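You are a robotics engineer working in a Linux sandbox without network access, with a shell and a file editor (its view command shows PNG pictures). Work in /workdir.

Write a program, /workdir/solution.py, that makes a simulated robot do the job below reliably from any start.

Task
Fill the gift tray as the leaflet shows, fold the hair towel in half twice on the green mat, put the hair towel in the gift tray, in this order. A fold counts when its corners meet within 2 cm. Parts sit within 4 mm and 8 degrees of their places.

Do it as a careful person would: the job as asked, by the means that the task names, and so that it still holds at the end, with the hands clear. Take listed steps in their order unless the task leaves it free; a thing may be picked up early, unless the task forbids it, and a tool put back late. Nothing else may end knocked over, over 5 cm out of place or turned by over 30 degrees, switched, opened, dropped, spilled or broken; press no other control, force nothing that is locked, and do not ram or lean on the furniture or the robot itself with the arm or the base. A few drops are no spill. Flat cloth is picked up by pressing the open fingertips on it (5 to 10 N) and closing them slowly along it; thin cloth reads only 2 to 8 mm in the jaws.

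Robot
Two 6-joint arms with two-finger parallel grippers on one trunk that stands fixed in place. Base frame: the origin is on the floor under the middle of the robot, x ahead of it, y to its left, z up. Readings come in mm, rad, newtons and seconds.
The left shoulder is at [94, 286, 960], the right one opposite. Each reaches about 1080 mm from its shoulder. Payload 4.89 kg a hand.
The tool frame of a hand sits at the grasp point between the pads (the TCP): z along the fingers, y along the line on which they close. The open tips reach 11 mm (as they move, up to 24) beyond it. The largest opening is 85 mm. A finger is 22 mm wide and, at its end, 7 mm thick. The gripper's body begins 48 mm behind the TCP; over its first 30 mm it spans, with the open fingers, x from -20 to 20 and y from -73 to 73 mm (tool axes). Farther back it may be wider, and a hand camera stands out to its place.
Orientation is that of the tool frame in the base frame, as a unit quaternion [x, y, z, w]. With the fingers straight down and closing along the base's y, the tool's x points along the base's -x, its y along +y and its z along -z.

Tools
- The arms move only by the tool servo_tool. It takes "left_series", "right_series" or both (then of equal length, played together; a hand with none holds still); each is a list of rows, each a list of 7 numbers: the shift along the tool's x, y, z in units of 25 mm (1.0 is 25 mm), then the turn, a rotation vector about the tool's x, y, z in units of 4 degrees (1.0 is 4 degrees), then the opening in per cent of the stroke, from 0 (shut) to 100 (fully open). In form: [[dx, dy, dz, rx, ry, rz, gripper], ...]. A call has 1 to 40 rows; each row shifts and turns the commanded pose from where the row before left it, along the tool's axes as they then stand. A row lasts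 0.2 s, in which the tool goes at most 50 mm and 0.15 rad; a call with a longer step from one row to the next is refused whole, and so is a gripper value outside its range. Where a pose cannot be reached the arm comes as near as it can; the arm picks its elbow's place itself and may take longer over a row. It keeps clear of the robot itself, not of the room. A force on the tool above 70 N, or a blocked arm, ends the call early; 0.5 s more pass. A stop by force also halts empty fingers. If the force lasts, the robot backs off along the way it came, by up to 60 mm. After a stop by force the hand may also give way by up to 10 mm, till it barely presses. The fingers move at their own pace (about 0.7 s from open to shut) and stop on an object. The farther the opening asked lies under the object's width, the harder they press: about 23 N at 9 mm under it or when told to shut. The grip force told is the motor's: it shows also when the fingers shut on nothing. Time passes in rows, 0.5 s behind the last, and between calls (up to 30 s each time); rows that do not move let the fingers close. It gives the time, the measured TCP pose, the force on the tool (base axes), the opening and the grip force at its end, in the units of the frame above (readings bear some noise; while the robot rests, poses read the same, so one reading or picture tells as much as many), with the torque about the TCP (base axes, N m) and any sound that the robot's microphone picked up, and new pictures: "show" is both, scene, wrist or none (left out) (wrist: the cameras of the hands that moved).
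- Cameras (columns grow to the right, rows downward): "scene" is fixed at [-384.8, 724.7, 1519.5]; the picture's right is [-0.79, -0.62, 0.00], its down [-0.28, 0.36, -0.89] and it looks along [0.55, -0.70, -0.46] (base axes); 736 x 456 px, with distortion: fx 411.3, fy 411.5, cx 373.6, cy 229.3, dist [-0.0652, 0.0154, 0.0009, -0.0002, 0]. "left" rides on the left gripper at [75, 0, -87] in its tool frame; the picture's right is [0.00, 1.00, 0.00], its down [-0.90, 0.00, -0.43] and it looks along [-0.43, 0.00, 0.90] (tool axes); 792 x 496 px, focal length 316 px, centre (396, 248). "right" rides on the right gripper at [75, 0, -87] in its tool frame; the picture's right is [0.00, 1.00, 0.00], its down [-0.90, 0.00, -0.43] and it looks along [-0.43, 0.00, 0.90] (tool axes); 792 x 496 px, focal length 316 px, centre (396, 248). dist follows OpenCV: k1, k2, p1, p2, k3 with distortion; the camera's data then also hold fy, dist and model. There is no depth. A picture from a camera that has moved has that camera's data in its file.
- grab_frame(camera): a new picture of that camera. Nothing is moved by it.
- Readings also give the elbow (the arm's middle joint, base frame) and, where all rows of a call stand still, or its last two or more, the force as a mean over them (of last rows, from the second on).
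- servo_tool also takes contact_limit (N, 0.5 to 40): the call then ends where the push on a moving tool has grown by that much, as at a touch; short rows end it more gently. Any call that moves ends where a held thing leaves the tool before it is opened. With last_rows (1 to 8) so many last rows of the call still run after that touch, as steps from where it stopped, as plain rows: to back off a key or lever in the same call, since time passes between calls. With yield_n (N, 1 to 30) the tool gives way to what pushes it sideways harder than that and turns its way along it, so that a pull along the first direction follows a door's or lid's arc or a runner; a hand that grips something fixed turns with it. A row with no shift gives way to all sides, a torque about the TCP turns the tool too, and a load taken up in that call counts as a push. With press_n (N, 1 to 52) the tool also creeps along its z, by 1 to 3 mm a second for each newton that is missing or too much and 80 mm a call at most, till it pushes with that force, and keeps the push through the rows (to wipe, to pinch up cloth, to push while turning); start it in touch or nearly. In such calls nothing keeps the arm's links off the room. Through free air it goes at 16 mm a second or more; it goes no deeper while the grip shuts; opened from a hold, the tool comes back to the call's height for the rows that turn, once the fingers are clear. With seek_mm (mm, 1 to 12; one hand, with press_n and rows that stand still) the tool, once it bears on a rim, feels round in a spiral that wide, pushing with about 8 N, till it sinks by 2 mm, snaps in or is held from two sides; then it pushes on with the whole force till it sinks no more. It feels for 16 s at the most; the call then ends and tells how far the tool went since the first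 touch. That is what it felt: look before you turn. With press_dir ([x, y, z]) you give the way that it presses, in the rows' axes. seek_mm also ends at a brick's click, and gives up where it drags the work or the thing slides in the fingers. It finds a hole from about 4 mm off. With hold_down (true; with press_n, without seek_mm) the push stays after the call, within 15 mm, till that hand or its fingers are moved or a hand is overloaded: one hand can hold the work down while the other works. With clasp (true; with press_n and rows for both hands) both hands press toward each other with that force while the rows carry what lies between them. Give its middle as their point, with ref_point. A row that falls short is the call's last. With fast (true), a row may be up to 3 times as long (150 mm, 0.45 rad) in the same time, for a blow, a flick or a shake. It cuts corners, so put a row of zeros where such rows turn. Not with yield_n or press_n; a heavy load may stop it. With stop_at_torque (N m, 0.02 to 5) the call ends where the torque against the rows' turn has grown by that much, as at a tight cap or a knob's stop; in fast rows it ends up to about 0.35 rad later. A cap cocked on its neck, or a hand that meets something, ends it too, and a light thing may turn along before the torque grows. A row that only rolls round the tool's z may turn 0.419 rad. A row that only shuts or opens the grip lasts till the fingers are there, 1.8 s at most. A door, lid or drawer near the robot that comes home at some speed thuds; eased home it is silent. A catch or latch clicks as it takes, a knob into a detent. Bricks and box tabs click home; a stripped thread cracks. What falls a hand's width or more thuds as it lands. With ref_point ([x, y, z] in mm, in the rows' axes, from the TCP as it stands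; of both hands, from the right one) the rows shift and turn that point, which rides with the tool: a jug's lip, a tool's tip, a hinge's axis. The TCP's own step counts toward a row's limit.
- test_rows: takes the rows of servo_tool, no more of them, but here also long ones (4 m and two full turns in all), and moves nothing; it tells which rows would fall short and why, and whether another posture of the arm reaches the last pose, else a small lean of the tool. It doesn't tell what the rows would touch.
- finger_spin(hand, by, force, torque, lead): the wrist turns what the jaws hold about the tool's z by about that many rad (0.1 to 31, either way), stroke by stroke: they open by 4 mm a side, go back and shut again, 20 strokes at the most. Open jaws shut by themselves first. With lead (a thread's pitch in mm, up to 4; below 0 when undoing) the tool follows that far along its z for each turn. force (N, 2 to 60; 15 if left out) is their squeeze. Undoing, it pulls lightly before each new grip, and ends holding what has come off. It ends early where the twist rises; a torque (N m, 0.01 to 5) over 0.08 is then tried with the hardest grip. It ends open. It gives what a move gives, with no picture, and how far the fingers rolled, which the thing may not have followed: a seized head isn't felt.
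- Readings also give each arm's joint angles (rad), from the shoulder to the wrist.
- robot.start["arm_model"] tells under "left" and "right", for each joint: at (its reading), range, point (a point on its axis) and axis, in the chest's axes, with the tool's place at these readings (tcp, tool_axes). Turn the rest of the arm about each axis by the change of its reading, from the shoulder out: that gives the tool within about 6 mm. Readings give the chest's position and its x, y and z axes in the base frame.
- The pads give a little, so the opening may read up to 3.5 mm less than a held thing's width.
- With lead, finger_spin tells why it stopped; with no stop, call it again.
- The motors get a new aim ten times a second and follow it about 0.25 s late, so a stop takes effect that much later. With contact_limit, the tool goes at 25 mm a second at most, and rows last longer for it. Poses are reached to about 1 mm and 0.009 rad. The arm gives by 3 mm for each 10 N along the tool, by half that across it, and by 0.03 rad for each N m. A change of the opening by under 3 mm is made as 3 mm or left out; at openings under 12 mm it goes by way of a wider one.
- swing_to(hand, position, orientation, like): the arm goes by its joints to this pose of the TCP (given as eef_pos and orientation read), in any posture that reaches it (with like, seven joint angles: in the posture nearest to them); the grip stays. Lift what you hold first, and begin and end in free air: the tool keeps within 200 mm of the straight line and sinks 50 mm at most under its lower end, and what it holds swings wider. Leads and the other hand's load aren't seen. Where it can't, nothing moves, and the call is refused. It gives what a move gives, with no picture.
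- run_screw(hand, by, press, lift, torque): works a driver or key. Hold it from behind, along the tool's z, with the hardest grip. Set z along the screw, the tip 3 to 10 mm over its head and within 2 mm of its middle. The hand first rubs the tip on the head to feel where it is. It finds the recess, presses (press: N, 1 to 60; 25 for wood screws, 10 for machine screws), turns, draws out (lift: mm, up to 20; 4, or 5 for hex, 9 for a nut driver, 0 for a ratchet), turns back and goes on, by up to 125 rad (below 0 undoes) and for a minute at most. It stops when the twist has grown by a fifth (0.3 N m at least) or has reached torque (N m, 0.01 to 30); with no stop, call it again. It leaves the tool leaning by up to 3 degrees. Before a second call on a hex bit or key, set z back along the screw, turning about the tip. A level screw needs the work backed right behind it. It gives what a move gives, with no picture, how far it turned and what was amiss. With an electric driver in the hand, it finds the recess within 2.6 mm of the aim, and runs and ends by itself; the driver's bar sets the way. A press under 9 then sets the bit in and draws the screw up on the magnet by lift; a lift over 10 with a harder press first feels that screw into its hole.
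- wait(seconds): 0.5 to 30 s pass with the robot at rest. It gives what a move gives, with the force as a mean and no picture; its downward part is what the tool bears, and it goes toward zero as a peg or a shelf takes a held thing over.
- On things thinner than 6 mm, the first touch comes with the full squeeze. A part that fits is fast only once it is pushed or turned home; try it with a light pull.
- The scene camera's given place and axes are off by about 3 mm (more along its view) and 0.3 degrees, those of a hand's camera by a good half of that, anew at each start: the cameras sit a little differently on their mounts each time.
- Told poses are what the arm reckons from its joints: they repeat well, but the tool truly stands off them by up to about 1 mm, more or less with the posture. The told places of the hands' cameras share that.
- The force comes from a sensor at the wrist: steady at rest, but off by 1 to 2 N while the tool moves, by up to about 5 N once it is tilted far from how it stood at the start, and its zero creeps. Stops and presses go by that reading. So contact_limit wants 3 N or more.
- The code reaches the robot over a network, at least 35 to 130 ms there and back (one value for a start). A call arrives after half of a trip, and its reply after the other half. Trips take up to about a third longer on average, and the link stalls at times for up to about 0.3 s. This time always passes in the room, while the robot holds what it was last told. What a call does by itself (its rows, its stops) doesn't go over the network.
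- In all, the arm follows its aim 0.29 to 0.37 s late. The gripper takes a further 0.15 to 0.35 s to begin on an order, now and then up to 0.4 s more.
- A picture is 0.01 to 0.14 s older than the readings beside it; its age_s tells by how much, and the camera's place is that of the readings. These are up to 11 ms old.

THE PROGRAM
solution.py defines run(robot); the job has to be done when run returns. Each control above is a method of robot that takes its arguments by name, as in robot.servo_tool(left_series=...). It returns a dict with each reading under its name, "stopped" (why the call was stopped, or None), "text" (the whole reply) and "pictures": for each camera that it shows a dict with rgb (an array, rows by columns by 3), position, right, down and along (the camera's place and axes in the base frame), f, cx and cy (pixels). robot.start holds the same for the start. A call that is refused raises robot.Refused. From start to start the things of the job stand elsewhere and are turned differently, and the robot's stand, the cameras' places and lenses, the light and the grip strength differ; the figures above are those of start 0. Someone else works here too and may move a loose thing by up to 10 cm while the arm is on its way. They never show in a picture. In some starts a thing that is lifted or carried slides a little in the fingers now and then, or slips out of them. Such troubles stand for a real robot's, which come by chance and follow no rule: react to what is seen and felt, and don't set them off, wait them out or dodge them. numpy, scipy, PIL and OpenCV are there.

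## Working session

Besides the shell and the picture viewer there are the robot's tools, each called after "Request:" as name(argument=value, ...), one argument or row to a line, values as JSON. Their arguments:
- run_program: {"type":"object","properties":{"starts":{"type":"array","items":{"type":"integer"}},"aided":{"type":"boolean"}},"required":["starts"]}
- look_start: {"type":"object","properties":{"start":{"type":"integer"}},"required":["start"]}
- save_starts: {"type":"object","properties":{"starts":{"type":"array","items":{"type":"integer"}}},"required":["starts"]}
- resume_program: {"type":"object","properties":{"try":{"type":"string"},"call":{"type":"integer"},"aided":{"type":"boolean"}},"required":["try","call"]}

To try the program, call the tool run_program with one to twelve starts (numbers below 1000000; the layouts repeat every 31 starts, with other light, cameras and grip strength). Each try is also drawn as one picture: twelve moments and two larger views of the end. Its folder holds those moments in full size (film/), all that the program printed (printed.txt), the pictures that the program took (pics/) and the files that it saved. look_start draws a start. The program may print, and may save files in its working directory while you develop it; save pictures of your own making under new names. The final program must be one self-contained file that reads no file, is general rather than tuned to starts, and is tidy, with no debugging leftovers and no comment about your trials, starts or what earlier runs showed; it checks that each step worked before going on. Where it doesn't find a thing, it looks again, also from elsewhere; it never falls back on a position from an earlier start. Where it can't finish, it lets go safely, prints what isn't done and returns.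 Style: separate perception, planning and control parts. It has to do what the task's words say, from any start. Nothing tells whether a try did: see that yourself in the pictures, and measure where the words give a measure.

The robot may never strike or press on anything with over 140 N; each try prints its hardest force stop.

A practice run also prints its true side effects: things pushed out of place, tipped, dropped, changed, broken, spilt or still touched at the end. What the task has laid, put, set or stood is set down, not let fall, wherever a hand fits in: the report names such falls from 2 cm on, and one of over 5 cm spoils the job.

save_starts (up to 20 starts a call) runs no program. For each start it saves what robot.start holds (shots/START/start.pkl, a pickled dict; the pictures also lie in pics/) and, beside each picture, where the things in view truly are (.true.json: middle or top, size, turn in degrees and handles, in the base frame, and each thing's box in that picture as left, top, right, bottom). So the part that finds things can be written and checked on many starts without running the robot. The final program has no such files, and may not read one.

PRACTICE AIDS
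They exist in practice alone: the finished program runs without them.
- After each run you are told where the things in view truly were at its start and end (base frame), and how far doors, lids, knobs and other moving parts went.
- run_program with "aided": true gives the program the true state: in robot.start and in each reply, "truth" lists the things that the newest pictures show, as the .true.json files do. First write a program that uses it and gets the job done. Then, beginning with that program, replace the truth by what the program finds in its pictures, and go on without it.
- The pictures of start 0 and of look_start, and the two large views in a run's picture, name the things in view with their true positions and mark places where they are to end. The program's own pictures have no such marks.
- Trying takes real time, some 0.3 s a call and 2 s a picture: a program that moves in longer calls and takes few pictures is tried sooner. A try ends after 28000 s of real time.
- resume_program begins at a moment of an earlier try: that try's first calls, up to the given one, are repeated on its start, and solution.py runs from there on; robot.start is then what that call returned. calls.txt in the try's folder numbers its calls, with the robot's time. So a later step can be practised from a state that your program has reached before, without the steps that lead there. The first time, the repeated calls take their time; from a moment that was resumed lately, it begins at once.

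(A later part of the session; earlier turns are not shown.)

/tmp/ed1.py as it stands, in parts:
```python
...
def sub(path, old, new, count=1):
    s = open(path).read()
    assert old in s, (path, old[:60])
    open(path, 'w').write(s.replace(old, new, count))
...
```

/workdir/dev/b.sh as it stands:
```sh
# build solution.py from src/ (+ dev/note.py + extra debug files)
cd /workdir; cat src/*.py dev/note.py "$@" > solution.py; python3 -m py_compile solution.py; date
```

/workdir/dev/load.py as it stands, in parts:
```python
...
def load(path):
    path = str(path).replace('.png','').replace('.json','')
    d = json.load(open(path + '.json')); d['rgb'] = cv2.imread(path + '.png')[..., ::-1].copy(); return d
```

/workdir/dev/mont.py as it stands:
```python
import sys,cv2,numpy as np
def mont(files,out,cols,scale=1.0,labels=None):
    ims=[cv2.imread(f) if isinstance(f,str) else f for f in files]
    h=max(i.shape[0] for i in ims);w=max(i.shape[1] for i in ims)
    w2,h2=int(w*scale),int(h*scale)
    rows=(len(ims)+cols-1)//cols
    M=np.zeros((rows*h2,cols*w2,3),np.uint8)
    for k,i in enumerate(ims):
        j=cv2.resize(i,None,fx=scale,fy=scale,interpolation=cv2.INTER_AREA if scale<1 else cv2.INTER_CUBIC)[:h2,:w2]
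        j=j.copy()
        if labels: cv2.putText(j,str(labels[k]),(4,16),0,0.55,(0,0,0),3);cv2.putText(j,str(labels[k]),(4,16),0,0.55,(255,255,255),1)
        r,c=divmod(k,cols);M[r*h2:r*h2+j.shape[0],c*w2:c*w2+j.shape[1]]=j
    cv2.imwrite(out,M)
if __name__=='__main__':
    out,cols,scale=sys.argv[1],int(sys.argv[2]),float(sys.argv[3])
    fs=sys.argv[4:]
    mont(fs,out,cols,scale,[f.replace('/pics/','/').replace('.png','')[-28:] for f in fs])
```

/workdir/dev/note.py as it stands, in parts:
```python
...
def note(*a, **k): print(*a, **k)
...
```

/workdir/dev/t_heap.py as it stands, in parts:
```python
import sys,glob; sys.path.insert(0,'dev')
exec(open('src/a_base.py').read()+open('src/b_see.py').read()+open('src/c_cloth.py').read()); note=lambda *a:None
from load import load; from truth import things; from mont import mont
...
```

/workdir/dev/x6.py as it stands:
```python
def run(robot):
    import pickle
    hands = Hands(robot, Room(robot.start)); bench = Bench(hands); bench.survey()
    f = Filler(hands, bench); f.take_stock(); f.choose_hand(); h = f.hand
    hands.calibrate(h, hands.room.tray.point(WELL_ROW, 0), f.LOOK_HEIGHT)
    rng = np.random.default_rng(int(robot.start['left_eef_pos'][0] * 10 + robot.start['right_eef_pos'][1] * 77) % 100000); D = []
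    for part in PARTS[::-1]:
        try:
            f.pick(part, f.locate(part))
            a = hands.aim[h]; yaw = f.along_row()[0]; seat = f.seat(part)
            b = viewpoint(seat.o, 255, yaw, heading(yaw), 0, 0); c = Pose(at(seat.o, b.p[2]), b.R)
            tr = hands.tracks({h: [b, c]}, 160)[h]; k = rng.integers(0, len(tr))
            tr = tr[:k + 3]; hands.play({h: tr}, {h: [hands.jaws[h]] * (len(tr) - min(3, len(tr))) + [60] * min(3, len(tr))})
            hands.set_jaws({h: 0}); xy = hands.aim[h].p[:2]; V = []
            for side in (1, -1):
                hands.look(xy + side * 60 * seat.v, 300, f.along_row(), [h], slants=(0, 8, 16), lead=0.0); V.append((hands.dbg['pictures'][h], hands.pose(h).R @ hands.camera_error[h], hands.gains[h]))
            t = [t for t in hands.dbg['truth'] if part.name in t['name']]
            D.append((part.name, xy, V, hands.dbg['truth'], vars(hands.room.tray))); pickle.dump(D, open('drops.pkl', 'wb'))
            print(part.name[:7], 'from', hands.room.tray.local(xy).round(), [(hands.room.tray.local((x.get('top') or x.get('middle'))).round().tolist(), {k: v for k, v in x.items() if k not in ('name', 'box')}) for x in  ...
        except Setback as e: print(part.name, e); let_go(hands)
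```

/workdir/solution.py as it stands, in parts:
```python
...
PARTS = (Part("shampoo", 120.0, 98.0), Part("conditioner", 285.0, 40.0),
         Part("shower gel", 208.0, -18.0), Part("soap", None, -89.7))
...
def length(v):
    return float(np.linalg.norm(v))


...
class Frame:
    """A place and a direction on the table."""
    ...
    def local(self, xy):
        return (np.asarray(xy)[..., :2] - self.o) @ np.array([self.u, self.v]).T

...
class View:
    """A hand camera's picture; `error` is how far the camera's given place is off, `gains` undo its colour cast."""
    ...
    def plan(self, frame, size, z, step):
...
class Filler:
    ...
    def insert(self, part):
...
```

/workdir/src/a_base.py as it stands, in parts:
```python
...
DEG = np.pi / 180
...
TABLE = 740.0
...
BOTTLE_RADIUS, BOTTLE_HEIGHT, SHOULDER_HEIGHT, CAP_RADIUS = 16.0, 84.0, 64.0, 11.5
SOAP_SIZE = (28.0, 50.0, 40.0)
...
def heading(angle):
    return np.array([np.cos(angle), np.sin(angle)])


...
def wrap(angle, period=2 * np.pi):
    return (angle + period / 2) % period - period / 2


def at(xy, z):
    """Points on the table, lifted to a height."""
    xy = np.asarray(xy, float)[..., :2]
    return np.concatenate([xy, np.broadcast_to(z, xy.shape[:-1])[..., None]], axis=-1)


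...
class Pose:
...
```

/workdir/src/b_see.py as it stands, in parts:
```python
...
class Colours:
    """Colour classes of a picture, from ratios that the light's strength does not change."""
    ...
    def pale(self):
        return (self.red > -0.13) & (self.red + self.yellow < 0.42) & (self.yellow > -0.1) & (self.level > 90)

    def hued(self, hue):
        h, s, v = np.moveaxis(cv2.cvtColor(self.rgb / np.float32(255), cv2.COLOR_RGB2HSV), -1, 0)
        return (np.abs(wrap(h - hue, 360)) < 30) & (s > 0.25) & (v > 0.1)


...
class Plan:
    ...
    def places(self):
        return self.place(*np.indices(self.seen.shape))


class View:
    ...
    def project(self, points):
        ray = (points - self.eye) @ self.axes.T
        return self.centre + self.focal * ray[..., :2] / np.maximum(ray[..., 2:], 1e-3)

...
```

Request:
run_program(
  starts=[700,701,702,703,704,705],
  aided=true,
)

```text
start 700: the program crashed; ended at 36 s after 23 calls; force stops 0; side effects: none; picture: runs/043_start700/film.png
truly, at the start (base frame, mm): mini shampoo middle [330.0, -89.0, 782.0], turned 41.0 degrees; mini conditioner middle [432.0, -75.0, 782.0], turned -3.0 degrees; mini shower gel middle [497.0, -56.0, 782.0], turned -2.0 degrees; wrapped soap middle [561.0, -56.0, 760.0], turned -17.0 degrees; hair towel middle [905.0, 54.0, 763.0], its own corners [[912.0, 45.0, 746.0], [1016.0, 150.0, 746.0], [797.0, 144.0, 745.0], [758.0, -53.0, 745.0]], 35% lying open; green mat top [855.0, 75.0, 742.0], turned 0.0 degrees; gift tray top [465.0, 164.0, 745.0], turned -90.0 degrees; gift tray middle [465.0, 130.0, 757.0], turned -90.0 degrees; gift leaflet middle [796.0, 433.0, 873.0], turned -10.0 degrees
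truly, at the end (base frame, mm): mini shampoo middle [330.0, -89.0, 782.0], turned 41.0 degrees; mini conditioner middle [432.0, -75.0, 782.0], turned -3.0 degrees; mini shower gel middle [497.0, -56.0, 782.0], turned -2.0 degrees; wrapped soap middle [487.0, 25.0, 787.0], turned -82.0 degrees; hair towel middle [905.0, 54.0, 763.0], its own corners [[912.0, 45.0, 746.0], [1016.0, 150.0, 746.0], [797.0, 144.0, 745.0], [758.0, -53.0, 745.0]], 35% lying open; green mat top [855.0, 75.0, 742.0], turned 0.0 degrees; gift tray top [465.0, 164.0, 745.0], turned -90.0 degrees; gift tray middle [465.0, 130.0, 757.0], turned -90.0 degrees
shift 0.5 0.5 0.92
Traceback (most recent call last):
  File "solution.py", line 1591, in run
    print(part.name[:7], 'from', hands.room.tray.local(xy).round(), [(hands.room.tray.local((x.get('top') or x.get('middle'))).round().tolist(), {k: v for k, v in x.items() if k not in ('name', 'box')}) for x in t] if part is PARTS[0] else [(hands.room.tray.local((x.get('top') or x.get('middle'))).round().tolist(), (x.get('top') or x.get('middle'))[2]) for x in t])
                                                                                                                                                                                                                                                  ~~~~~~~~~~~~~~~~~~~~~^^^^^^^^^^^^^^^^^^^^^^^^^^^^^^^^^^^
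  File "solution.py", line 127, in local
    return (np.asarray(xy)[..., :2] - self.o) @ np.array([self.u, self.v]).T
            ~~~~~~~~~~~~~~^^^^^^^^^
IndexError: too many indices for array: array is 0-dimensional, but 1 were indexed

start 701: the program crashed; ended at 35 s after 23 calls; force stops 0; side effects: none; picture: runs/043_start701/film.png
truly, at the start (base frame, mm): mini shampoo middle [611.0, 472.0, 782.0], turned -113.0 degrees; mini conditioner middle [650.0, 383.0, 782.0], turned -91.0 degrees; mini shower gel middle [648.0, 324.0, 782.0], turned -73.0 degrees; wrapped soap middle [630.0, 243.0, 760.0], turned -146.0 degrees; hair towel middle [773.0, -60.0, 763.0], its own corners [[771.0, -71.0, 745.0], [896.0, -151.0, 749.0], [824.0, 72.0, 745.0], [651.0, 53.0, 745.0]], 34% lying open; gift tray top [864.0, 335.0, 745.0], turned 180.0 degrees; gift tray middle [830.0, 335.0, 757.0], turned 180.0 degrees
truly, at the end (base frame, mm): mini shampoo middle [611.0, 472.0, 782.0], turned -113.0 degrees; wrapped soap middle [762.0, 132.0, 767.0], turned -163.0 degrees; hair towel middle [773.0, -60.0, 763.0], its own corners [[771.0, -71.0, 745.0], [896.0, -151.0, 749.0], [824.0, 72.0, 745.0], [651.0, 53.0, 745.0]], 34% lying open; green mat top [775.0, -55.0, 742.0], turned -90.0 degrees; gift tray middle [830.0, 335.0, 757.0], turned 180.0 degrees; red mailer left front ear middle [656.0, -528.0, 741.0], turned to -0.0 degrees (shut 90.0, open 0.0); gift leaflet middle [1128.0, -14.0, 873.0], turned -81.0 degrees; red mailer front wall middle [655.0, -635.0, 741.0], turned to 0.0 degrees (shut 90.0, open 0.0); red mailer left inner wall middle [733.0, -461.0, 741.0], turned to -0.0 degrees (shut 90.0, open 0.0); red mailer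 left outer wall middle [733.0, -520.0, 741.0], turned to -0.0 degrees (shut 90.0, open 0.0)
truly, parts that move: red mailer left front ear turns from 90 (shut) to 0 (open) degrees: -0 at the start, -0 to -0 on the way, -0 at the end; red mailer front wall turns from 90 (shut) to 0 (open) degrees: 0 at the start, 0 to 0 on the way, 0 at the end; red mailer left inner wall turns from 90 (shut) to 0 (open) degrees: -0 at the start, -0 to -0 on the way, -0 at the end; red mailer left wall top turns from 90 (shut) to 0 (open) degrees: -0 at the start, -0 to -0 on the way, -0 at the end; red mailer left outer wall turns from 90 (shut) to 0 (open) degrees: -0 at the start, -0 to -0 on the way, -0 at the end
shift -1.0 1.5 0.9
Traceback (most recent call last):
  File "solution.py", line 1591, in run
    print(part.name[:7], 'from', hands.room.tray.local(xy).round(), [(hands.room.tray.local((x.get('top') or x.get('middle'))).round().tolist(), {k: v for k, v in x.items() if k not in ('name', 'box')}) for x in t] if part is PARTS[0] else [(hands.room.tray.local((x.get('top') or x.get('middle'))).round().tolist(), (x.get('top') or x.get('middle'))[2]) for x in t])
                                                                                                                                                                                                                                                  ~~~~~~~~~~~~~~~~~~~~~^^^^^^^^^^^^^^^^^^^^^^^^^^^^^^^^^^^
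  File "solution.py", line 127, in local
    return (np.asarray(xy)[..., :2] - self.o) @ np.array([self.u, self.v]).T
            ~~~~~~~~~~~~~~^^^^^^^^^
IndexError: too many indices for array: array is 0-dimensional, but 1 were indexed

start 702: the program crashed; ended at 48 s after 31 calls; force stops 0; side effects: none; picture: runs/043_start702/film.png
truly, at the start (base frame, mm): mini shampoo middle [406.0, -67.0, 782.0], turned 59.0 degrees; mini conditioner middle [504.0, -161.0, 782.0], turned -127.0 degrees; mini shower gel middle [465.0, -96.0, 782.0], turned -148.0 degrees; wrapped soap middle [433.0, -138.0, 760.0], turned 39.0 degrees; hair towel middle [828.0, -282.0, 761.0], its own corners [[833.0, -297.0, 745.0], [980.0, -240.0, 747.0], [751.0, -161.0, 745.0], [660.0, -291.0, 745.0]], 36% lying open; green mat top [799.0, -269.0, 742.0], turned -45.0 degrees; gift tray top [586.0, 70.0, 745.0], turned -135.0 degrees; gift tray middle [562.0, 46.0, 757.0], turned -135.0 degrees; gift leaflet middle [944.0, 92.0, 873.0], turned -49.0 degrees
truly, at the end (base frame, mm): mini shampoo middle [406.0, -67.0, 782.0], turned 59.0 degrees; mini conditioner middle [504.0, -161.0, 782.0], turned -127.0 degrees; mini shower gel middle [566.0, -70.0, 785.0], turned -154.0 degrees; wrapped soap middle [433.0, -138.0, 760.0], turned 39.0 degrees; hair towel middle [828.0, -282.0, 761.0], its own corners [[833.0, -297.0, 745.0], [980.0, -240.0, 747.0], [751.0, -161.0, 745.0], [660.0, -291.0, 745.0]], 36% lying open; green mat top [799.0, -269.0, 742.0], turned -45.0 degrees; gift tray top [586.0, 70.0, 745.0], turned -135.0 degrees; gift tray middle [562.0, 46.0, 757.0], turned -135.0 degrees; gift leaflet middle [944.0, 92.0, 873.0], turned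 -49.0 degrees
shift 0.0 5.0 0.96
soap the fingers met something above the soap
Traceback (most recent call last):
  File "solution.py", line 1591, in run
    print(part.name[:7], 'from', hands.room.tray.local(xy).round(), [(hands.room.tray.local((x.get('top') or x.get('middle'))).round().tolist(), {k: v for k, v in x.items() if k not in ('name', 'box')}) for x in t] if part is PARTS[0] else [(hands.room.tray.local((x.get('top') or x.get('middle'))).round().tolist(), (x.get('top') or x.get('middle'))[2]) for x in t])
                                                                                                                                                                                                                                                  ~~~~~~~~~~~~~~~~~~~~~^^^^^^^^^^^^^^^^^^^^^^^^^^^^^^^^^^^
  File "solution.py", line 127, in local
    return (np.asarray(xy)[..., :2] - self.o) @ np.array([self.u, self.v]).T
            ~~~~~~~~~~~~~~^^^^^^^^^
IndexError: too many indices for array: array is 0-dimensional, but 1 were indexed

start 703: the program crashed; ended at 34 s after 23 calls; force stops 0; side effects: none; picture: runs/043_start703/film.png
truly, at the start (base frame, mm): mini shampoo middle [632.0, 440.0, 782.0], turned -85.0 degrees; mini conditioner middle [652.0, 382.0, 782.0], turned -136.0 degrees; mini shower gel middle [645.0, 319.0, 782.0], turned -56.0 degrees; wrapped soap middle [632.0, 252.0, 760.0], turned -47.0 degrees; hair towel middle [763.0, -97.0, 763.0], its own corners [[748.0, -105.0, 745.0], [888.0, -177.0, 746.0], [815.0, 28.0, 745.0], [625.0, -2.0, 745.0]], 34% lying open; green mat top [775.0, -55.0, 742.0], turned -90.0 degrees; gift tray top [864.0, 335.0, 745.0], turned 180.0 degrees
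truly, at the end (base frame, mm): mini shampoo middle [632.0, 440.0, 782.0], turned -85.0 degrees; mini conditioner middle [652.0, 382.0, 782.0], turned -136.0 degrees; mini shower gel middle [645.0, 319.0, 782.0], turned -56.0 degrees; wrapped soap middle [740.0, 86.0, 762.0], turned 3.0 degrees; hair towel middle [763.0, -97.0, 763.0], its own corners [[748.0, -105.0, 745.0], [888.0, -177.0, 746.0], [815.0, 28.0, 745.0], [625.0, -2.0, 745.0]], 34% lying open; green mat top [775.0, -55.0, 742.0], turned -90.0 degrees; gift tray top [864.0, 335.0, 745.0], turned 180.0 degrees; gift tray middle [830.0, 335.0, 757.0], turned 180.0 degrees; red mailer left front ear middle [656.0, -528.0, 741.0], turned to -0.0 degrees (shut 90.0, open 0.0); gift leaflet middle [1106.0, 103.0, 873.0], turned -98.0 degrees; red mailer front wall middle [655.0, -635.0, 741.0], turned to 0.0 degrees (shut 90.0, open 0.0); red mailer left inner wall middle [733.0, -461.0, 741.0], turned to -0.0 degrees (shut 90.0, open 0.0); red mailer left outer wall middle [733.0, -520.0, 741.0], turned to -0.0 degrees (shut 90.0, open 0.0)
truly, parts that move: red mailer left front ear turns from 90 (shut) to 0 (open) degrees: -0 at the start, -0 to -0 on the way, -0 at the end; red mailer front wall turns from 90 (shut) to 0 (open) degrees: 0 at the start, 0 to 0 on the way, 0 at the end; red mailer left inner wall turns from 90 (shut) to 0 (open) degrees: -0 at the start, -0 to -0 on the way, -0 at the end; red mailer left wall top turns from 90 (shut) to 0 (open) degrees: -0 at the start, -0 to -0 on the way, -0 at the end; red mailer left outer wall turns from 90 (shut) to 0 (open) degrees: -0 at the start, -0 to -0 on the way, -0 at the end
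shift 4.0 -0.5 0.92
Traceback (most recent call last):
  File "solution.py", line 1591, in run
    print(part.name[:7], 'from', hands.room.tray.local(xy).round(), [(hands.room.tray.local((x.get('top') or x.get('middle'))).round().tolist(), {k: v for k, v in x.items() if k not in ('name', 'box')}) for x in t] if part is PARTS[0] else [(hands.room.tray.local((x.get('top') or x.get('middle'))).round().tolist(), (x.get('top') or x.get('middle'))[2]) for x in t])
                                                                                                                                                                                                                                                  ~~~~~~~~~~~~~~~~~~~~~^^^^^^^^^^^^^^^^^^^^^^^^^^^^^^^^^^^
  File "solution.py", line 127, in local
    return (np.asarray(xy)[..., :2] - self.o) @ np.array([self.u, self.v]).T
            ~~~~~~~~~~~~~~^^^^^^^^^
IndexError: too many indices for array: array is 0-dimensional, but 1 were indexed

start 704: the program crashed; ended at 35 s after 23 calls; force stops 0; side effects: none; picture: runs/043_start704/film.png
truly, at the start (base frame, mm): mini shampoo middle [636.0, 536.0, 782.0], turned -72.0 degrees; mini conditioner middle [629.0, 442.0, 782.0], turned 45.0 degrees; mini shower gel middle [649.0, 336.0, 782.0], turned -92.0 degrees; wrapped soap middle [642.0, 264.0, 760.0], turned 20.0 degrees; hair towel middle [754.0, -107.0, 764.0], its own corners [[749.0, -105.0, 745.0], [850.0, -204.0, 748.0], [857.0, -26.0, 745.0], [654.0, 37.0, 745.0]], 32% lying open; green mat top [775.0, -5.0, 742.0], turned -90.0 degrees; gift tray top [864.0, 385.0, 745.0], turned 180.0 degrees; gift tray middle [830.0, 385.0, 757.0], turned 180.0 degrees
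truly, at the end (base frame, mm): mini shampoo middle [636.0, 536.0, 782.0], turned -72.0 degrees; mini conditioner middle [629.0, 442.0, 782.0], turned 45.0 degrees; mini shower gel middle [649.0, 336.0, 782.0], turned -92.0 degrees; wrapped soap middle [724.0, 152.0, 762.0], turned -84.0 degrees; hair towel middle [754.0, -107.0, 764.0], its own corners [[749.0, -105.0, 745.0], [850.0, -204.0, 748.0], [857.0, -26.0, 745.0], [654.0, 37.0, 745.0]], 32% lying open; green mat top [775.0, -5.0, 742.0], turned -90.0 degrees; gift tray top [864.0, 385.0, 745.0], turned 180.0 degrees; gift tray middle [830.0, 385.0, 757.0], turned 180.0 degrees; red mailer left front ear middle [656.0, -478.0, 741.0], turned to -0.0 degrees (shut 90.0, open 0.0); red mailer front wall middle [655.0, -585.0, 741.0], turned to 0.0 degrees (shut 90.0, open 0.0); gift leaflet middle [1135.0, 68.0, 873.0], turned -100.0 degrees; red mailer left inner wall middle [733.0, -411.0, 741.0], turned to -0.0 degrees (shut 90.0, open 0.0); red mailer middle [733.0, -585.0, 741.0], turned -90.0 degrees; red mailer right front ear middle [656.0, -693.0, 741.0], turned to -0.0 degrees (shut 90.0, open 0.0)
truly, parts that move: red mailer left front ear turns from 90 (shut) to 0 (open) degrees: -0 at the start, -0 to -0 on the way, -0 at the end; red mailer front wall turns from 90 (shut) to 0 (open) degrees: 0 at the start, 0 to 0 on the way, 0 at the end; red mailer left outer wall turns from 90 (shut) to 0 (open) degrees: -0 at the start, -0 to -0 on the way, -0 at the end; red mailer left wall top turns from 90 (shut) to 0 (open) degrees: -0 at the start, -0 to -0 on the way, -0 at the end; red mailer left inner wall turns from 90 (shut) to 0 (open) degrees: -0 at the start, -0 to -0 on the way, -0 at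 the end; red mailer right front ear turns from 90 (shut) to 0 (open) degrees: -0 at the start, -0 to -0 on the way, -0 at the end
shift -3.0 3.5 0.89
Traceback (most recent call last):
  File "solution.py", line 1591, in run
    print(part.name[:7], 'from', hands.room.tray.local(xy).round(), [(hands.room.tray.local((x.get('top') or x.get('middle'))).round().tolist(), {k: v for k, v in x.items() if k not in ('name', 'box')}) for x in t] if part is PARTS[0] else [(hands.room.tray.local((x.get('top') or x.get('middle'))).round().tolist(), (x.get('top') or x.get('middle'))[2]) for x in t])
                                                                                                                                                                                                                                                  ~~~~~~~~~~~~~~~~~~~~~^^^^^^^^^^^^^^^^^^^^^^^^^^^^^^^^^^^
  File "solution.py", line 127, in local
    return (np.asarray(xy)[..., :2] - self.o) @ np.array([self.u, self.v]).T
            ~~~~~~~~~~~~~~^^^^^^^^^
IndexError: too many indices for array: array is 0-dimensional, but 1 were indexed

start 705: the program crashed; ended at 34 s after 23 calls; force stops 0; side effects: none; picture: runs/043_start705/film.png
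truly, at the start (base frame, mm): mini shampoo middle [688.0, 517.0, 782.0], turned 179.0 degrees; mini conditioner middle [662.0, 434.0, 782.0], turned 167.0 degrees; mini shower gel middle [691.0, 375.0, 782.0], turned -84.0 degrees; wrapped soap middle [690.0, 302.0, 760.0], turned -146.0 degrees; hair towel middle [821.0, -123.0, 764.0], its own corners [[812.0, -139.0, 745.0], [934.0, -209.0, 746.0], [891.0, 1.0, 745.0], [694.0, -7.0, 745.0]], 33% lying open; green mat top [825.0, -5.0, 742.0], turned -90.0 degrees; gift tray top [914.0, 385.0, 745.0], turned 180.0 degrees; gift tray middle [880.0, 385.0, 757.0], turned 180.0 degrees
truly, at the end (base frame, mm): mini shampoo middle [688.0, 517.0, 782.0], turned 179.0 degrees; mini conditioner middle [662.0, 434.0, 782.0], turned 167.0 degrees; mini shower gel middle [691.0, 375.0, 782.0], turned -84.0 degrees; hair towel middle [821.0, -123.0, 764.0], its own corners [[812.0, -139.0, 745.0], [934.0, -209.0, 746.0], [891.0, 1.0, 745.0], [694.0, -7.0, 745.0]], 33% lying open; green mat top [825.0, -5.0, 742.0], turned -90.0 degrees; gift tray top [914.0, 385.0, 745.0], turned 180.0 degrees; gift tray middle [880.0, 385.0, 757.0], turned 180.0 degrees; gift leaflet middle [1129.0, 229.0, 873.0], turned -90.0 degrees; red mailer left front ear middle [706.0, -478.0, 741.0], turned to -0.0 degrees (shut 90.0, open 0.0); red mailer front wall middle [705.0, -585.0, 741.0], turned to 0.0 degrees (shut 90.0, open 0.0)
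truly, parts that move: red mailer left front ear turns from 90 (shut) to 0 (open) degrees: -0 at the start, -0 to -0 on the way, -0 at the end; red mailer front wall turns from 90 (shut) to 0 (open) degrees: 0 at the start, 0 to 0 on the way, 0 at the end
shift 0.0 -3.5 0.86
Traceback (most recent call last):
  File "solution.py", line 1591, in run
    print(part.name[:7], 'from', hands.room.tray.local(xy).round(), [(hands.room.tray.local((x.get('top') or x.get('middle'))).round().tolist(), {k: v for k, v in x.items() if k not in ('name', 'box')}) for x in t] if part is PARTS[0] else [(hands.room.tray.local((x.get('top') or x.get('middle'))).round().tolist(), (x.get('top') or x.get('middle'))[2]) for x in t])
                                                                                                                                                                                                                                                  ~~~~~~~~~~~~~~~~~~~~~^^^^^^^^^^^^^^^^^^^^^^^^^^^^^^^^^^^
  File "solution.py", line 127, in local
    return (np.asarray(xy)[..., :2] - self.o) @ np.array([self.u, self.v]).T
            ~~~~~~~~~~~~~~^^^^^^^^^
IndexError: too many indices for array: array is 0-dimensional, but 1 were indexed
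```

```bash
cd /workdir && python3 -c "
import pickle; T=pickle.load(open('runs/043_start700/truth0.pkl','rb')); T=T if isinstance(T,list) else T.get('truth',T); print([t for t in T if 'shampoo' in t['name'] or 'soap' in t['name']])"; python3 - <<'EOF'
s=open('/workdir/dev/x6.py').read(); i=s.index("            print(part.name[:7]"); j=s.index("        except Setback")
s=s[:i]+"            print(part.name[:7], hands.room.tray.local(xy).round(), [hands.room.tray.local(x['middle']).round().tolist() + [x['middle'][2]] for x in t if 'middle' in x])\n"+s[j:]
s=s.replace('PARTS[::-1]','PARTS')
open('/workdir/dev/x6.py','w').write(s)
EOF
bash dev/b.sh dev/x6.py; grep -c shift solution.py; grep -n "note('shift" src/*.py
```

```text
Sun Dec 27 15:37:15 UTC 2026
24
src/c_cloth.py:11:    note('shift', rows * step, columns * step, round(float(likeness.max()), 2))Traceback (most recent call last):
  File "<string>", line 2, in <module>
    import pickle; T=pickle.load(open('runs/043_start700/truth0.pkl','rb')); T=T if isinstance(T,list) else T.get('truth',T); print([t for t in T if 'shampoo' in t['name'] or 'soap' in t['name']])
                                 ~~~~^^^^^^^^^^^^^^^^^^^^^^^^^^^^^^^^^^^^^
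FileNotFoundError: [Errno 2] No such file or directory: 'runs/043_start700/truth0.pkl'
```

```bash
cd /workdir && sed -i "/note('shift'/d" src/c_cloth.py && bash dev/b.sh dev/x6.py && python3 -c "
import pickle; D=pickle.load(open('runs/043_start700/drops.pkl','rb')); T=D[0][3]; print([t for t in T if 'shampoo' in t['name'] or 'soap' in t['name']])"
```

```text
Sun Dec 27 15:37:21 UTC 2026
[{'name': 'mini shampoo', 'centre': [330.0, -89.0, 782.0], 'size': [32.0, 32.0, 84.0], 'yaw': 41.0, 'tilt': 0, 'foot_top_z': [740.0, 824.0]}, {'name': 'wrapped soap', 'centre': [487.0, 25.0, 787.0], 'size': [28.0, 50.0, 40.0], 'yaw': -82.0, 'tilt': 0, 'foot_top_z': [767.0, 807.0]}]
```

```bash
cd /workdir && python3 - <<'EOF'
s=open('/workdir/dev/x6.py').read()
s=s.replace("[hands.room.tray.local(x['middle']).round().tolist() + [x['middle'][2]] for x in t if 'middle' in x]","[hands.room.tray.local(np.array(x['centre'])).round().tolist() + [x['centre'][2], x.get('tilt')] for x in t if 'centre' in x]")
open('/workdir/dev/x6.py','w').write(s)
EOF
bash dev/b.sh dev/x6.py
```

```text
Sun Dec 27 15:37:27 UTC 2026
```

Request:
run_program(
  starts=[700,701,702,703,704,705],
  aided=true,
)

```text
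start 700: the program ran to its end; ended at 89 s after 67 calls; force stops 0; side effects: none; picture: runs/044_start700/film.png
truly, at the start (base frame, mm): mini shampoo middle [330.0, -89.0, 782.0], turned 41.0 degrees; mini conditioner middle [432.0, -75.0, 782.0], turned -3.0 degrees; mini shower gel middle [497.0, -56.0, 782.0], turned -2.0 degrees; wrapped soap middle [561.0, -56.0, 760.0], turned -17.0 degrees; hair towel middle [905.0, 54.0, 763.0], its own corners [[912.0, 45.0, 746.0], [1016.0, 150.0, 746.0], [797.0, 144.0, 745.0], [758.0, -53.0, 745.0]], 35% lying open; green mat top [855.0, 75.0, 742.0], turned 0.0 degrees; gift tray top [465.0, 164.0, 745.0], turned -90.0 degrees; gift tray middle [465.0, 130.0, 757.0], turned -90.0 degrees; gift leaflet middle [796.0, 433.0, 873.0], turned -10.0 degrees
truly, at the end (base frame, mm): mini shampoo middle [300.0, 93.0, 756.0], turned 9.0 degrees; mini conditioner middle [387.0, 119.0, 761.0], turned -2.0 degrees; mini shower gel middle [365.0, 47.0, 784.0], turned -75.0 degrees; wrapped soap middle [498.0, 35.0, 787.0], turned -88.0 degrees; hair towel middle [905.0, 54.0, 763.0], its own corners [[912.0, 45.0, 746.0], [1016.0, 150.0, 746.0], [797.0, 144.0, 745.0], [758.0, -53.0, 745.0]], 35% lying open; green mat top [855.0, 75.0, 742.0], turned 0.0 degrees; gift tray top [465.0, 164.0, 745.0], turned -90.0 degrees; gift tray middle [465.0, 130.0, 757.0], turned -90.0 degrees
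shampoo [-99.  98.] [[-39.0, 166.0, 756.0, 90]]
conditi [-99.  90.] [[-13.0, 79.0, 761.0, 90]]
shower  [-99.   7.] [[-85.0, 100.0, 784.0, 86]]
soap [-99. -90.] [[-97.0, -33.0, 787.0, 0]]

start 701: the program ran to its end; ended at 88 s after 65 calls; force stops 0; side effects: wk shampoo on the floor; wk shampoo was dropped, not set down; wk soap was dropped, not set down; wk rinse was dropped, not set down; picture: runs/044_start701/film.png
truly, at the start (base frame, mm): mini shampoo middle [611.0, 472.0, 782.0], turned -113.0 degrees; mini conditioner middle [650.0, 383.0, 782.0], turned -91.0 degrees; mini shower gel middle [648.0, 324.0, 782.0], turned -73.0 degrees; wrapped soap middle [630.0, 243.0, 760.0], turned -146.0 degrees; hair towel middle [773.0, -60.0, 763.0], its own corners [[771.0, -71.0, 745.0], [896.0, -151.0, 749.0], [824.0, 72.0, 745.0], [651.0, 53.0, 745.0]], 34% lying open; gift tray top [864.0, 335.0, 745.0], turned 180.0 degrees; gift tray middle [830.0, 335.0, 757.0], turned 180.0 degrees
truly, at the end (base frame, mm): mini shampoo middle [805.0, 792.0, 16.0], turned 104.0 degrees; mini conditioner middle [621.0, 372.0, 756.0], turned -103.0 degrees; wrapped soap middle [656.0, 199.0, 755.0], turned -90.0 degrees; hair towel middle [773.0, -60.0, 763.0], its own corners [[771.0, -71.0, 745.0], [896.0, -151.0, 749.0], [824.0, 72.0, 745.0], [651.0, 53.0, 745.0]], 34% lying open; green mat top [775.0, -55.0, 742.0], turned -90.0 degrees; gift tray middle [830.0, 335.0, 757.0], turned 180.0 degrees; red mailer left front ear middle [656.0, -528.0, 741.0], turned to -0.0 degrees (shut 90.0, open 0.0); gift leaflet middle [1128.0, -14.0, 873.0], turned -81.0 degrees; red mailer front wall middle [655.0, -635.0, 741.0], turned to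 0.0 degrees (shut 90.0, open 0.0); red mailer left inner wall middle [733.0, -461.0, 741.0], turned to -0.0 degrees (shut 90.0, open 0.0); red mailer left outer wall middle [733.0, -520.0, 741.0], turned to -0.0 degrees (shut 90.0, open 0.0)
truly, parts that move: red mailer left front ear turns from 90 (shut) to 0 (open) degrees: -0 at the start, -0 to -0 on the way, -0 at the end; red mailer front wall turns from 90 (shut) to 0 (open) degrees: 0 at the start, 0 to 0 on the way, 0 at the end; red mailer left inner wall turns from 90 (shut) to 0 (open) degrees: -0 at the start, -0 to -0 on the way, -0 at the end; red mailer left wall top turns from 90 (shut) to 0 (open) degrees: -0 at the start, -0 to -0 on the way, -0 at the end; red mailer left outer wall turns from 90 (shut) to 0 (open) degrees: -0 at the start, -0 to -0 on the way, -0 at the end
shampoo [-99.  23.] [[-29.0, 457.0, 16.0, 90]]
conditi [-120.  -15.] [[-213.0, 37.0, 756.0, 90]]
shower  [-99. -18.] [[-98.0, -17.0, 783.0, 90]]
soap [ -99. -165.] [[-177.0, -136.0, 755.0, 90]]

start 702: the program ran to its end; ended at 79 s after 53 calls; force stops 0; side effects: none; picture: runs/044_start702/film.png
truly, at the start (base frame, mm): mini shampoo middle [406.0, -67.0, 782.0], turned 59.0 degrees; mini conditioner middle [504.0, -161.0, 782.0], turned -127.0 degrees; mini shower gel middle [465.0, -96.0, 782.0], turned -148.0 degrees; wrapped soap middle [433.0, -138.0, 760.0], turned 39.0 degrees; hair towel middle [828.0, -282.0, 761.0], its own corners [[833.0, -297.0, 745.0], [980.0, -240.0, 747.0], [751.0, -161.0, 745.0], [660.0, -291.0, 745.0]], 36% lying open; green mat top [799.0, -269.0, 742.0], turned -45.0 degrees; gift tray top [586.0, 70.0, 745.0], turned -135.0 degrees; gift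 tray middle [562.0, 46.0, 757.0], turned -135.0 degrees; gift leaflet middle [944.0, 92.0, 873.0], turned -49.0 degrees
truly, at the end (base frame, mm): mini shampoo middle [434.0, -69.0, 756.0], turned 85.0 degrees; mini conditioner middle [515.0, -157.0, 782.0], turned -121.0 degrees; mini shower gel middle [547.0, -104.0, 785.0], turned -153.0 degrees; wrapped soap middle [443.0, -126.0, 760.0], turned 90.0 degrees; hair towel middle [828.0, -282.0, 761.0], its own corners [[833.0, -297.0, 745.0], [980.0, -240.0, 747.0], [751.0, -161.0, 745.0], [660.0, -291.0, 745.0]], 36% lying open; green mat top [799.0, -269.0, 742.0], turned -45.0 degrees; gift tray top [586.0, 70.0, 745.0], turned -135.0 degrees; gift tray middle [562.0, 46.0, 757.0], turned -135.0 degrees
 STOP <module>:74>run:1580>pick:1276>move:1075 stopped in row 4 (right hand): the held thing left the tool; the comma {'l': ([481, 459, 1080], [-0.0, 0.0, 0.0]), 'r': ([407, -67, 905], [0.0, -1.0, -1.0])}
shampoo stopped in row 4 (right hand): the held thing left the tool; the commanded pose is now the measured one
 STOP <module>:74>run:1580>pick:1276>move:1075 stopped in row 4 (right hand): the held thing left the tool; the comma {'l': ([481, 459, 1080], [0.0, 0.0, 0.0]), 'r': ([503, -160, 905], [0.0, -1.0, 0.0])}
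conditioner stopped in row 4 (right hand): the held thing left the tool; the commanded pose is now the measured one
shower  [-99. -43.] [[-121.0, -95.0, 785.0, 51]]
soap [-162. -102.] [[-210.0, -37.0, 760.0, 180]]

start 703: the program ran to its end; ended at 88 s after 65 calls; force stops 0; side effects: none; picture: runs/044_start703/film.png
truly, at the start (base frame, mm): mini shampoo middle [632.0, 440.0, 782.0], turned -85.0 degrees; mini conditioner middle [652.0, 382.0, 782.0], turned -136.0 degrees; mini shower gel middle [645.0, 319.0, 782.0], turned -56.0 degrees; wrapped soap middle [632.0, 252.0, 760.0], turned -47.0 degrees; hair towel middle [763.0, -97.0, 763.0], its own corners [[748.0, -105.0, 745.0], [888.0, -177.0, 746.0], [815.0, 28.0, 745.0], [625.0, -2.0, 745.0]], 34% lying open; green mat top [775.0, -55.0, 742.0], turned -90.0 degrees; gift tray top [864.0, 335.0, 745.0], turned 180.0 degrees
truly, at the end (base frame, mm): mini shampoo middle [633.0, 379.0, 756.0], turned -76.0 degrees; mini conditioner middle [723.0, 308.0, 785.0], turned -84.0 degrees; mini shower gel middle [608.0, 194.0, 756.0], turned -65.0 degrees; wrapped soap middle [673.0, 250.0, 765.0], turned 9.0 degrees; hair towel middle [763.0, -97.0, 763.0], its own corners [[748.0, -105.0, 745.0], [888.0, -177.0, 746.0], [815.0, 28.0, 745.0], [625.0, -2.0, 745.0]], 34% lying open; green mat top [775.0, -55.0, 742.0], turned -90.0 degrees; gift tray top [864.0, 335.0, 745.0], turned 180.0 degrees; gift tray middle [830.0, 335.0, 757.0], turned 180.0 degrees; red mailer left front ear middle [656.0, -528.0, 741.0], turned to -0.0 degrees (shut 90.0, open 0.0); red mailer front wall middle [655.0, -635.0, 741.0], turned to 0.0 degrees (shut 90.0, open 0.0); red mailer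 left inner wall middle [733.0, -461.0, 741.0], turned to -0.0 degrees (shut 90.0, open 0.0); red mailer left outer wall middle [733.0, -520.0, 741.0], turned to -0.0 degrees (shut 90.0, open 0.0); gift leaflet middle [1106.0, 103.0, 873.0], turned -98.0 degrees
truly, parts that move: red mailer left front ear turns from 90 (shut) to 0 (open) degrees: -0 at the start, -0 to -0 on the way, -0 at the end; red mailer front wall turns from 90 (shut) to 0 (open) degrees: 0 at the start, 0 to 0 on the way, 0 at the end; red mailer left inner wall turns from 90 (shut) to 0 (open) degrees: -0 at the start, -0 to -0 on the way, -0 at the end; red mailer left wall top turns from 90 (shut) to 0 (open) degrees: -0 at the start, -0 to -0 on the way, -0 at the end; red mailer left outer wall turns from 90 (shut) to 0 (open) degrees: -0 at the start, -0 to -0 on the way, -0 at the end
shampoo [-99.  73.] [[-174.0, 17.0, 770.0, 121]]
conditi [-99. -35.] [[-109.0, -25.0, 785.0, 104]]
shower  [-99. -18.] [[-225.0, -133.0, 756.0, 90]]
soap [-150. -122.] [[-159.0, -83.0, 765.0, 90]]

start 704: the program ran to its end; ended at 82 s after 65 calls; force stops 0; side effects: none; picture: runs/044_start704/film.png
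truly, at the start (base frame, mm): mini shampoo middle [636.0, 536.0, 782.0], turned -72.0 degrees; mini conditioner middle [629.0, 442.0, 782.0], turned 45.0 degrees; mini shower gel middle [649.0, 336.0, 782.0], turned -92.0 degrees; wrapped soap middle [642.0, 264.0, 760.0], turned 20.0 degrees; hair towel middle [754.0, -107.0, 764.0], its own corners [[749.0, -105.0, 745.0], [850.0, -204.0, 748.0], [857.0, -26.0, 745.0], [654.0, 37.0, 745.0]], 32% lying open; green mat top [775.0, -5.0, 742.0], turned -90.0 degrees; gift tray top [864.0, 385.0, 745.0], turned 180.0 degrees; gift tray middle [830.0, 385.0, 757.0], turned 180.0 degrees
truly, at the end (base frame, mm): mini shampoo middle [741.0, 454.0, 785.0], turned -90.0 degrees; mini conditioner middle [725.0, 394.0, 783.0], turned 24.0 degrees; mini shower gel middle [723.0, 273.0, 786.0], turned -133.0 degrees; wrapped soap middle [666.0, 263.0, 761.0], turned 26.0 degrees; hair towel middle [754.0, -107.0, 764.0], its own corners [[749.0, -105.0, 745.0], [850.0, -204.0, 748.0], [857.0, -26.0, 745.0], [654.0, 37.0, 745.0]], 32% lying open; green mat top [775.0, -5.0, 742.0], turned -90.0 degrees; gift tray top [864.0, 385.0, 745.0], turned 180.0 degrees; gift tray middle [830.0, 385.0, 757.0], turned 180.0 degrees; red mailer left front ear middle [656.0, -478.0, 741.0], turned to -0.0 degrees (shut 90.0, open 0.0); red mailer front wall middle [655.0, -585.0, 741.0], turned to 0.0 degrees (shut 90.0, open 0.0); red mailer left inner wall middle [733.0, -411.0, 741.0], turned to -0.0 degrees (shut 90.0, open 0.0); gift leaflet middle [1135.0, 68.0, 873.0], turned -100.0 degrees; red mailer middle [733.0, -585.0, 741.0], turned -90.0 degrees; red mailer right front ear middle [656.0, -693.0, 741.0], turned to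 -0.0 degrees (shut 90.0, open 0.0)
truly, parts that move: red mailer left front ear turns from 90 (shut) to 0 (open) degrees: -0 at the start, -0 to -0 on the way, -0 at the end; red mailer front wall turns from 90 (shut) to 0 (open) degrees: 0 at the start, 0 to 0 on the way, 0 at the end; red mailer left outer wall turns from 90 (shut) to 0 (open) degrees: -0 at the start, -0 to -0 on the way, -0 at the end; red mailer left wall top turns from 90 (shut) to 0 (open) degrees: -0 at the start, -0 to -0 on the way, -0 at the end; red mailer left inner wall turns from 90 (shut) to 0 (open) degrees: -0 at the start, -0 to -0 on the way, -0 at the end; red mailer right front ear turns from 90 (shut) to 0 (open) degrees: -0 at the start, -0 to -0 on the way, -0 at the end
shampoo [-99.  23.] [[-92.0, 69.0, 785.0, 74]]
conditi [-99.  15.] [[-108.0, 9.0, 783.0, 89]]
shower  [-99. -18.] [[-112.0, -114.0, 786.0, 79]]
soap [-122. -154.] [[-167.0, -122.0, 761.0, 2]]

start 705: the program ran to its end; ended at 85 s after 65 calls; force stops 0; side effects: none; picture: runs/044_start705/film.png
truly, at the start (base frame, mm): mini shampoo middle [688.0, 517.0, 782.0], turned 179.0 degrees; mini conditioner middle [662.0, 434.0, 782.0], turned 167.0 degrees; mini shower gel middle [691.0, 375.0, 782.0], turned -84.0 degrees; wrapped soap middle [690.0, 302.0, 760.0], turned -146.0 degrees; hair towel middle [821.0, -123.0, 764.0], its own corners [[812.0, -139.0, 745.0], [934.0, -209.0, 746.0], [891.0, 1.0, 745.0], [694.0, -7.0, 745.0]], 33% lying open; green mat top [825.0, -5.0, 742.0], turned -90.0 degrees; gift tray top [914.0, 385.0, 745.0], turned 180.0 degrees; gift tray middle [880.0, 385.0, 757.0], turned 180.0 degrees
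truly, at the end (base frame, mm): mini shampoo middle [718.0, 482.0, 782.0], turned 178.0 degrees; mini conditioner middle [870.0, 371.0, 761.0], turned -69.0 degrees; mini shower gel middle [878.0, 275.0, 761.0], turned -104.0 degrees; wrapped soap middle [782.0, 209.0, 767.0], turned -177.0 degrees; hair towel middle [821.0, -123.0, 764.0], its own corners [[812.0, -139.0, 745.0], [934.0, -209.0, 746.0], [891.0, 1.0, 745.0], [694.0, -7.0, 745.0]], 33% lying open; green mat top [825.0, -5.0, 742.0], turned -90.0 degrees; gift tray top [914.0, 385.0, 745.0], turned 180.0 degrees; gift tray middle [880.0, 385.0, 757.0], turned 180.0 degrees; gift leaflet middle [1129.0, 229.0, 873.0], turned -90.0 degrees; red mailer left front ear middle [706.0, -478.0, 741.0], turned to -0.0 degrees (shut 90.0, open 0.0); red mailer front wall middle [705.0, -585.0, 741.0], turned to 0.0 degrees (shut 90.0, open 0.0)
truly, parts that move: red mailer left front ear turns from 90 (shut) to 0 (open) degrees: -0 at the start, -0 to -0 on the way, -0 at the end; red mailer front wall turns from 90 (shut) to 0 (open) degrees: 0 at the start, 0 to 0 on the way, 0 at the end
shampoo [-118.   45.] [[-164.0, 98.0, 782.0, 0]]
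conditi [-99.  15.] [[-4.0, -43.0, 761.0, 90]]
shower  [-99. -43.] [[-4.0, -109.0, 761.0, 90]]
soap [-99. -90.] [[-100.0, -175.0, 767.0, 90]]
```

```bash
cd /workdir && cat > dev/t_drop.py <<'EOF'
import sys,glob,pickle; sys.path.insert(0,'dev')
exec(open('solution.py').read())
from mont import mont
def drops():
    for f in sorted(glob.glob('runs/044_*/drops.pkl')):
        for name,xy,V,T,tray in pickle.load(open(f,'rb')):
            t=[t for t in T if name in t['name']]
            yield f[14:17],[p for p in PARTS if p.name==name][0],[View(p,0,e,g) for p,e,g in V],t[0] if t else None,Frame(**tray),xy
if __name__=='__main__':
    ims=[];L=[]
    for s,part,views,t,tray,xy in drops():
        if not t or t['centre'][2]<700: continue
        v=min(views,key=lambda v:length(v.eye[:2]-t['centre'][:2])); P=v.plan(Frame(np.array(t['centre'][:2]),tray.yaw),(130,130),t['centre'][2],0.8)
        ims.append(np.clip(P.rgb*P.seen[...,None],0,255).astype(np.uint8)[::-1,::-1,::-1].copy()); L.append(f"{s} {t['tilt']}")
    mont(ims,'view/a.png',7,1.2,L)
EOF
rm -f view/a.png; python3 dev/t_drop.py
```

```text
(no output)
```

View /workdir/view/a.png

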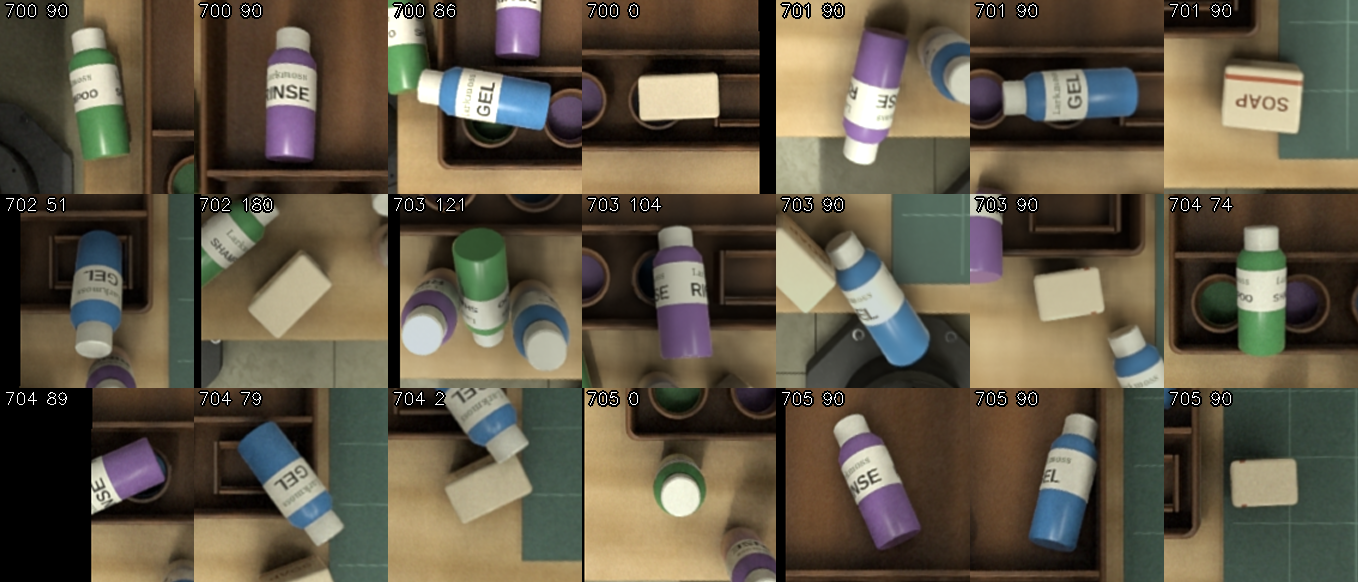

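```bash
cd /workdir && cat > /tmp/ed5.py <<'EOF'
exec(open('/tmp/ed1.py').read().split("P='src")[0])
P='src/b_see.py'
sub(P,'''    def hued(self, hue):
        h, s, v = np.moveaxis(cv2.cvtColor(self.rgb / np.float32(255), cv2.COLOR_RGB2HSV), -1, 0)
        return (np.abs(wrap(h - hue, 360)) < 30) & (s > 0.25) & (v > 0.1)
''','''    def hued(self, hue, strength=0.25, level=0.1):
        h, s, v = np.moveaxis(cv2.cvtColor(self.rgb / np.float32(255), cv2.COLOR_RGB2HSV), -1, 0)
        return (np.abs(wrap(h - hue, 360)) < 30) & (s > strength) & (v > level)

    def own(self, part):
        """The colour that tells a part from the others."""
        return self.pale() if part.hue is None else self.hued(part.hue, 0.33, 0.25)
''')
s=open(P).read().rstrip('\n')
s+='''


def patches(view, part, around):
    """The places on the table that show enough of a part's colour, the likeliest first."""
    plan = view.plan(around, (520, 900), TABLE + 25, 2.0)
    labels, count = ndimage.label(ndimage.binary_opening(Colours(plan.rgb).own(part) & plan.seen, np.ones((6, 6))))
    found = [plan.places()[labels == k + 1] for k in range(count)]
    return sorted((patch.mean(0) for patch in found if 450 < len(patch) * plan.step ** 2 < 4500),
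                  key=lambda xy: length(xy - around.o))


def solids(part):
    """Points round a part's middle that span all of it, and the piece of it that has its own colour."""
    if part.hue is None:
        return [np.array(list(itertools.product((-0.5, 0.5), repeat=3))) * SOAP_SIZE]
    ring = heading(np.arange(0, 360, 30) * DEG).T
    foot, label, shoulder = (at(BOTTLE_RADIUS * ring, z - BOTTLE_HEIGHT / 2) for z in (0, 30, SHOULDER_HEIGHT))
    return [np.vstack([foot, shoulder, at(CAP_RADIUS * ring, BOTTLE_HEIGHT / 2)]), np.vstack([foot, label])]


def find_fallen(views, part, near):
    """The pose of a part's middle however it lies, z toward its top, from its outline in two views; or None."""
    shapes, windows = solids(part), []
    for view in views:
        colours = Colours(view.rgb)
        whole = ndimage.binary_closing(colours.own(part) | colours.pale(), np.ones((7, 7)))
        middle = view.project(at(near, TABLE + 25)).round()
        windows += [(view, shape, middle - 100, cv2.getRectSubPix(np.float32(2.0 * mask - 1) * view.clear, (201, 201), middle))
                    for shape, mask in zip(shapes, (whole, colours.own(part)))]

    def votes(pose):
        for view, shape, origin, window in windows:
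            outline = cv2.convexHull(np.int32(16 * (view.project(pose.p + shape @ pose.R.T) - origin)))
            yield window[cv2.fillConvexPoly(np.zeros(window.shape, np.uint8), outline, 1, shift=4) > 0]

    def posed(x):
        return Pose(x[:3], Rotation.from_euler("ZYZ", x[3:]).as_matrix())

    bounds = [*np.add.outer(near, (-40, 40)), (TABLE + 12, TABLE + 60), (-np.pi, np.pi), (0, 2.3), (0, np.pi * (part.hue is None))]
    fit = optimize.differential_evolution(lambda x: -sum(v.sum() for v in votes(posed(x))), bounds,
                                          popsize=14, maxiter=70, tol=0.005, seed=0, polish=False)
    pose = posed(fit.x)
    note(f' fallen {np.concatenate(list(votes(pose))).mean():.2f}', end='')
    return pose if np.concatenate(list(votes(pose))).mean() > 0.0 else None


'''
open(P,'w').write(s)
EOF
python3 /tmp/ed5.py && bash dev/b.sh && cat > dev/t_drop2.py <<'EOF'
import sys,time; sys.path.insert(0,'dev')
__name__='x'; exec(open('dev/t_drop.py').read())
from multiprocessing import Pool
def one(k):
    s,part,views,t,tray,xy=D[k]; c=np.array(t['centre']); out=[]
    global note; note=lambda *a,**k:out.append(a[0])
    v=min(views,key=lambda v:length(v.eye[:2]-c[:2])); ps=patches(v,part,Frame(xy,tray.yaw)); d=[round(length(p-c[:2])) for p in ps]
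    if not ps: return f'{s} {part.name[:4]} none',None
    t0=time.time(); P=find_fallen(views,part,ps[int(np.argmin(d))])
    C=Colours(v.rgb); im=np.clip(v.rgb,0,255).astype(np.uint8)[...,::-1].copy(); im[C.own(part)]//=2
    if P:
      for sh in solids(part): cv2.polylines(im,[cv2.convexHull(np.int32(v.project(P.p+sh@P.R.T)))],True,(0,0,255))
    im=cv2.getRectSubPix(im,(150,150),v.project(c))
    return f"{s} {part.name[:4]} {d}{out[0][7:]} {P and (P.p-c).round().astype(int).tolist()} tilt {t['tilt']} {P and round(np.degrees(np.arccos(P.R[2,2])))} {time.time()-t0:.0f}s",im
D=[d for d in drops() if d[3] and d[3]['centre'][2]>700]
R=Pool(4).map(one,range(len(D)))
for r in R: print(r[0])
mont([r[1] for r in R if r[1] is not None],'view/a.png',7,1.2,[r[0][:3] for r in R if r[1] is not None])
EOF
rm -f view/a.png; python3 dev/t_drop2.py
```

```text
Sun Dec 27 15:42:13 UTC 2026Traceback (most recent call last):
  File "/workdir/dev/t_drop2.py", line 16, in <module>
    R=Pool(4).map(one,range(len(D)))
    return self._map_async(func, iterable, mapstar, chunksize).get()
           ~~~~~~~~~~~~~~~~~~~~~~~~~~~~~~~~~~~~~~~~~~~~~~~~~~~~~~~^^
    raise self._value
    put(task)
    ~~~^^^^^^
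    self._send_bytes(_ForkingPickler.dumps(obj))
                     ~~~~~~~~~~~~~~~~~~~~~^^^^^
    cls(buf, protocol).dump(obj)
    ~~~~~~~~~~~~~~~~~~~~~~~^^^^^
_pickle.PicklingError: Can't pickle <function one at 0x7fbe7cd79580>: import of module 'x' failed
```

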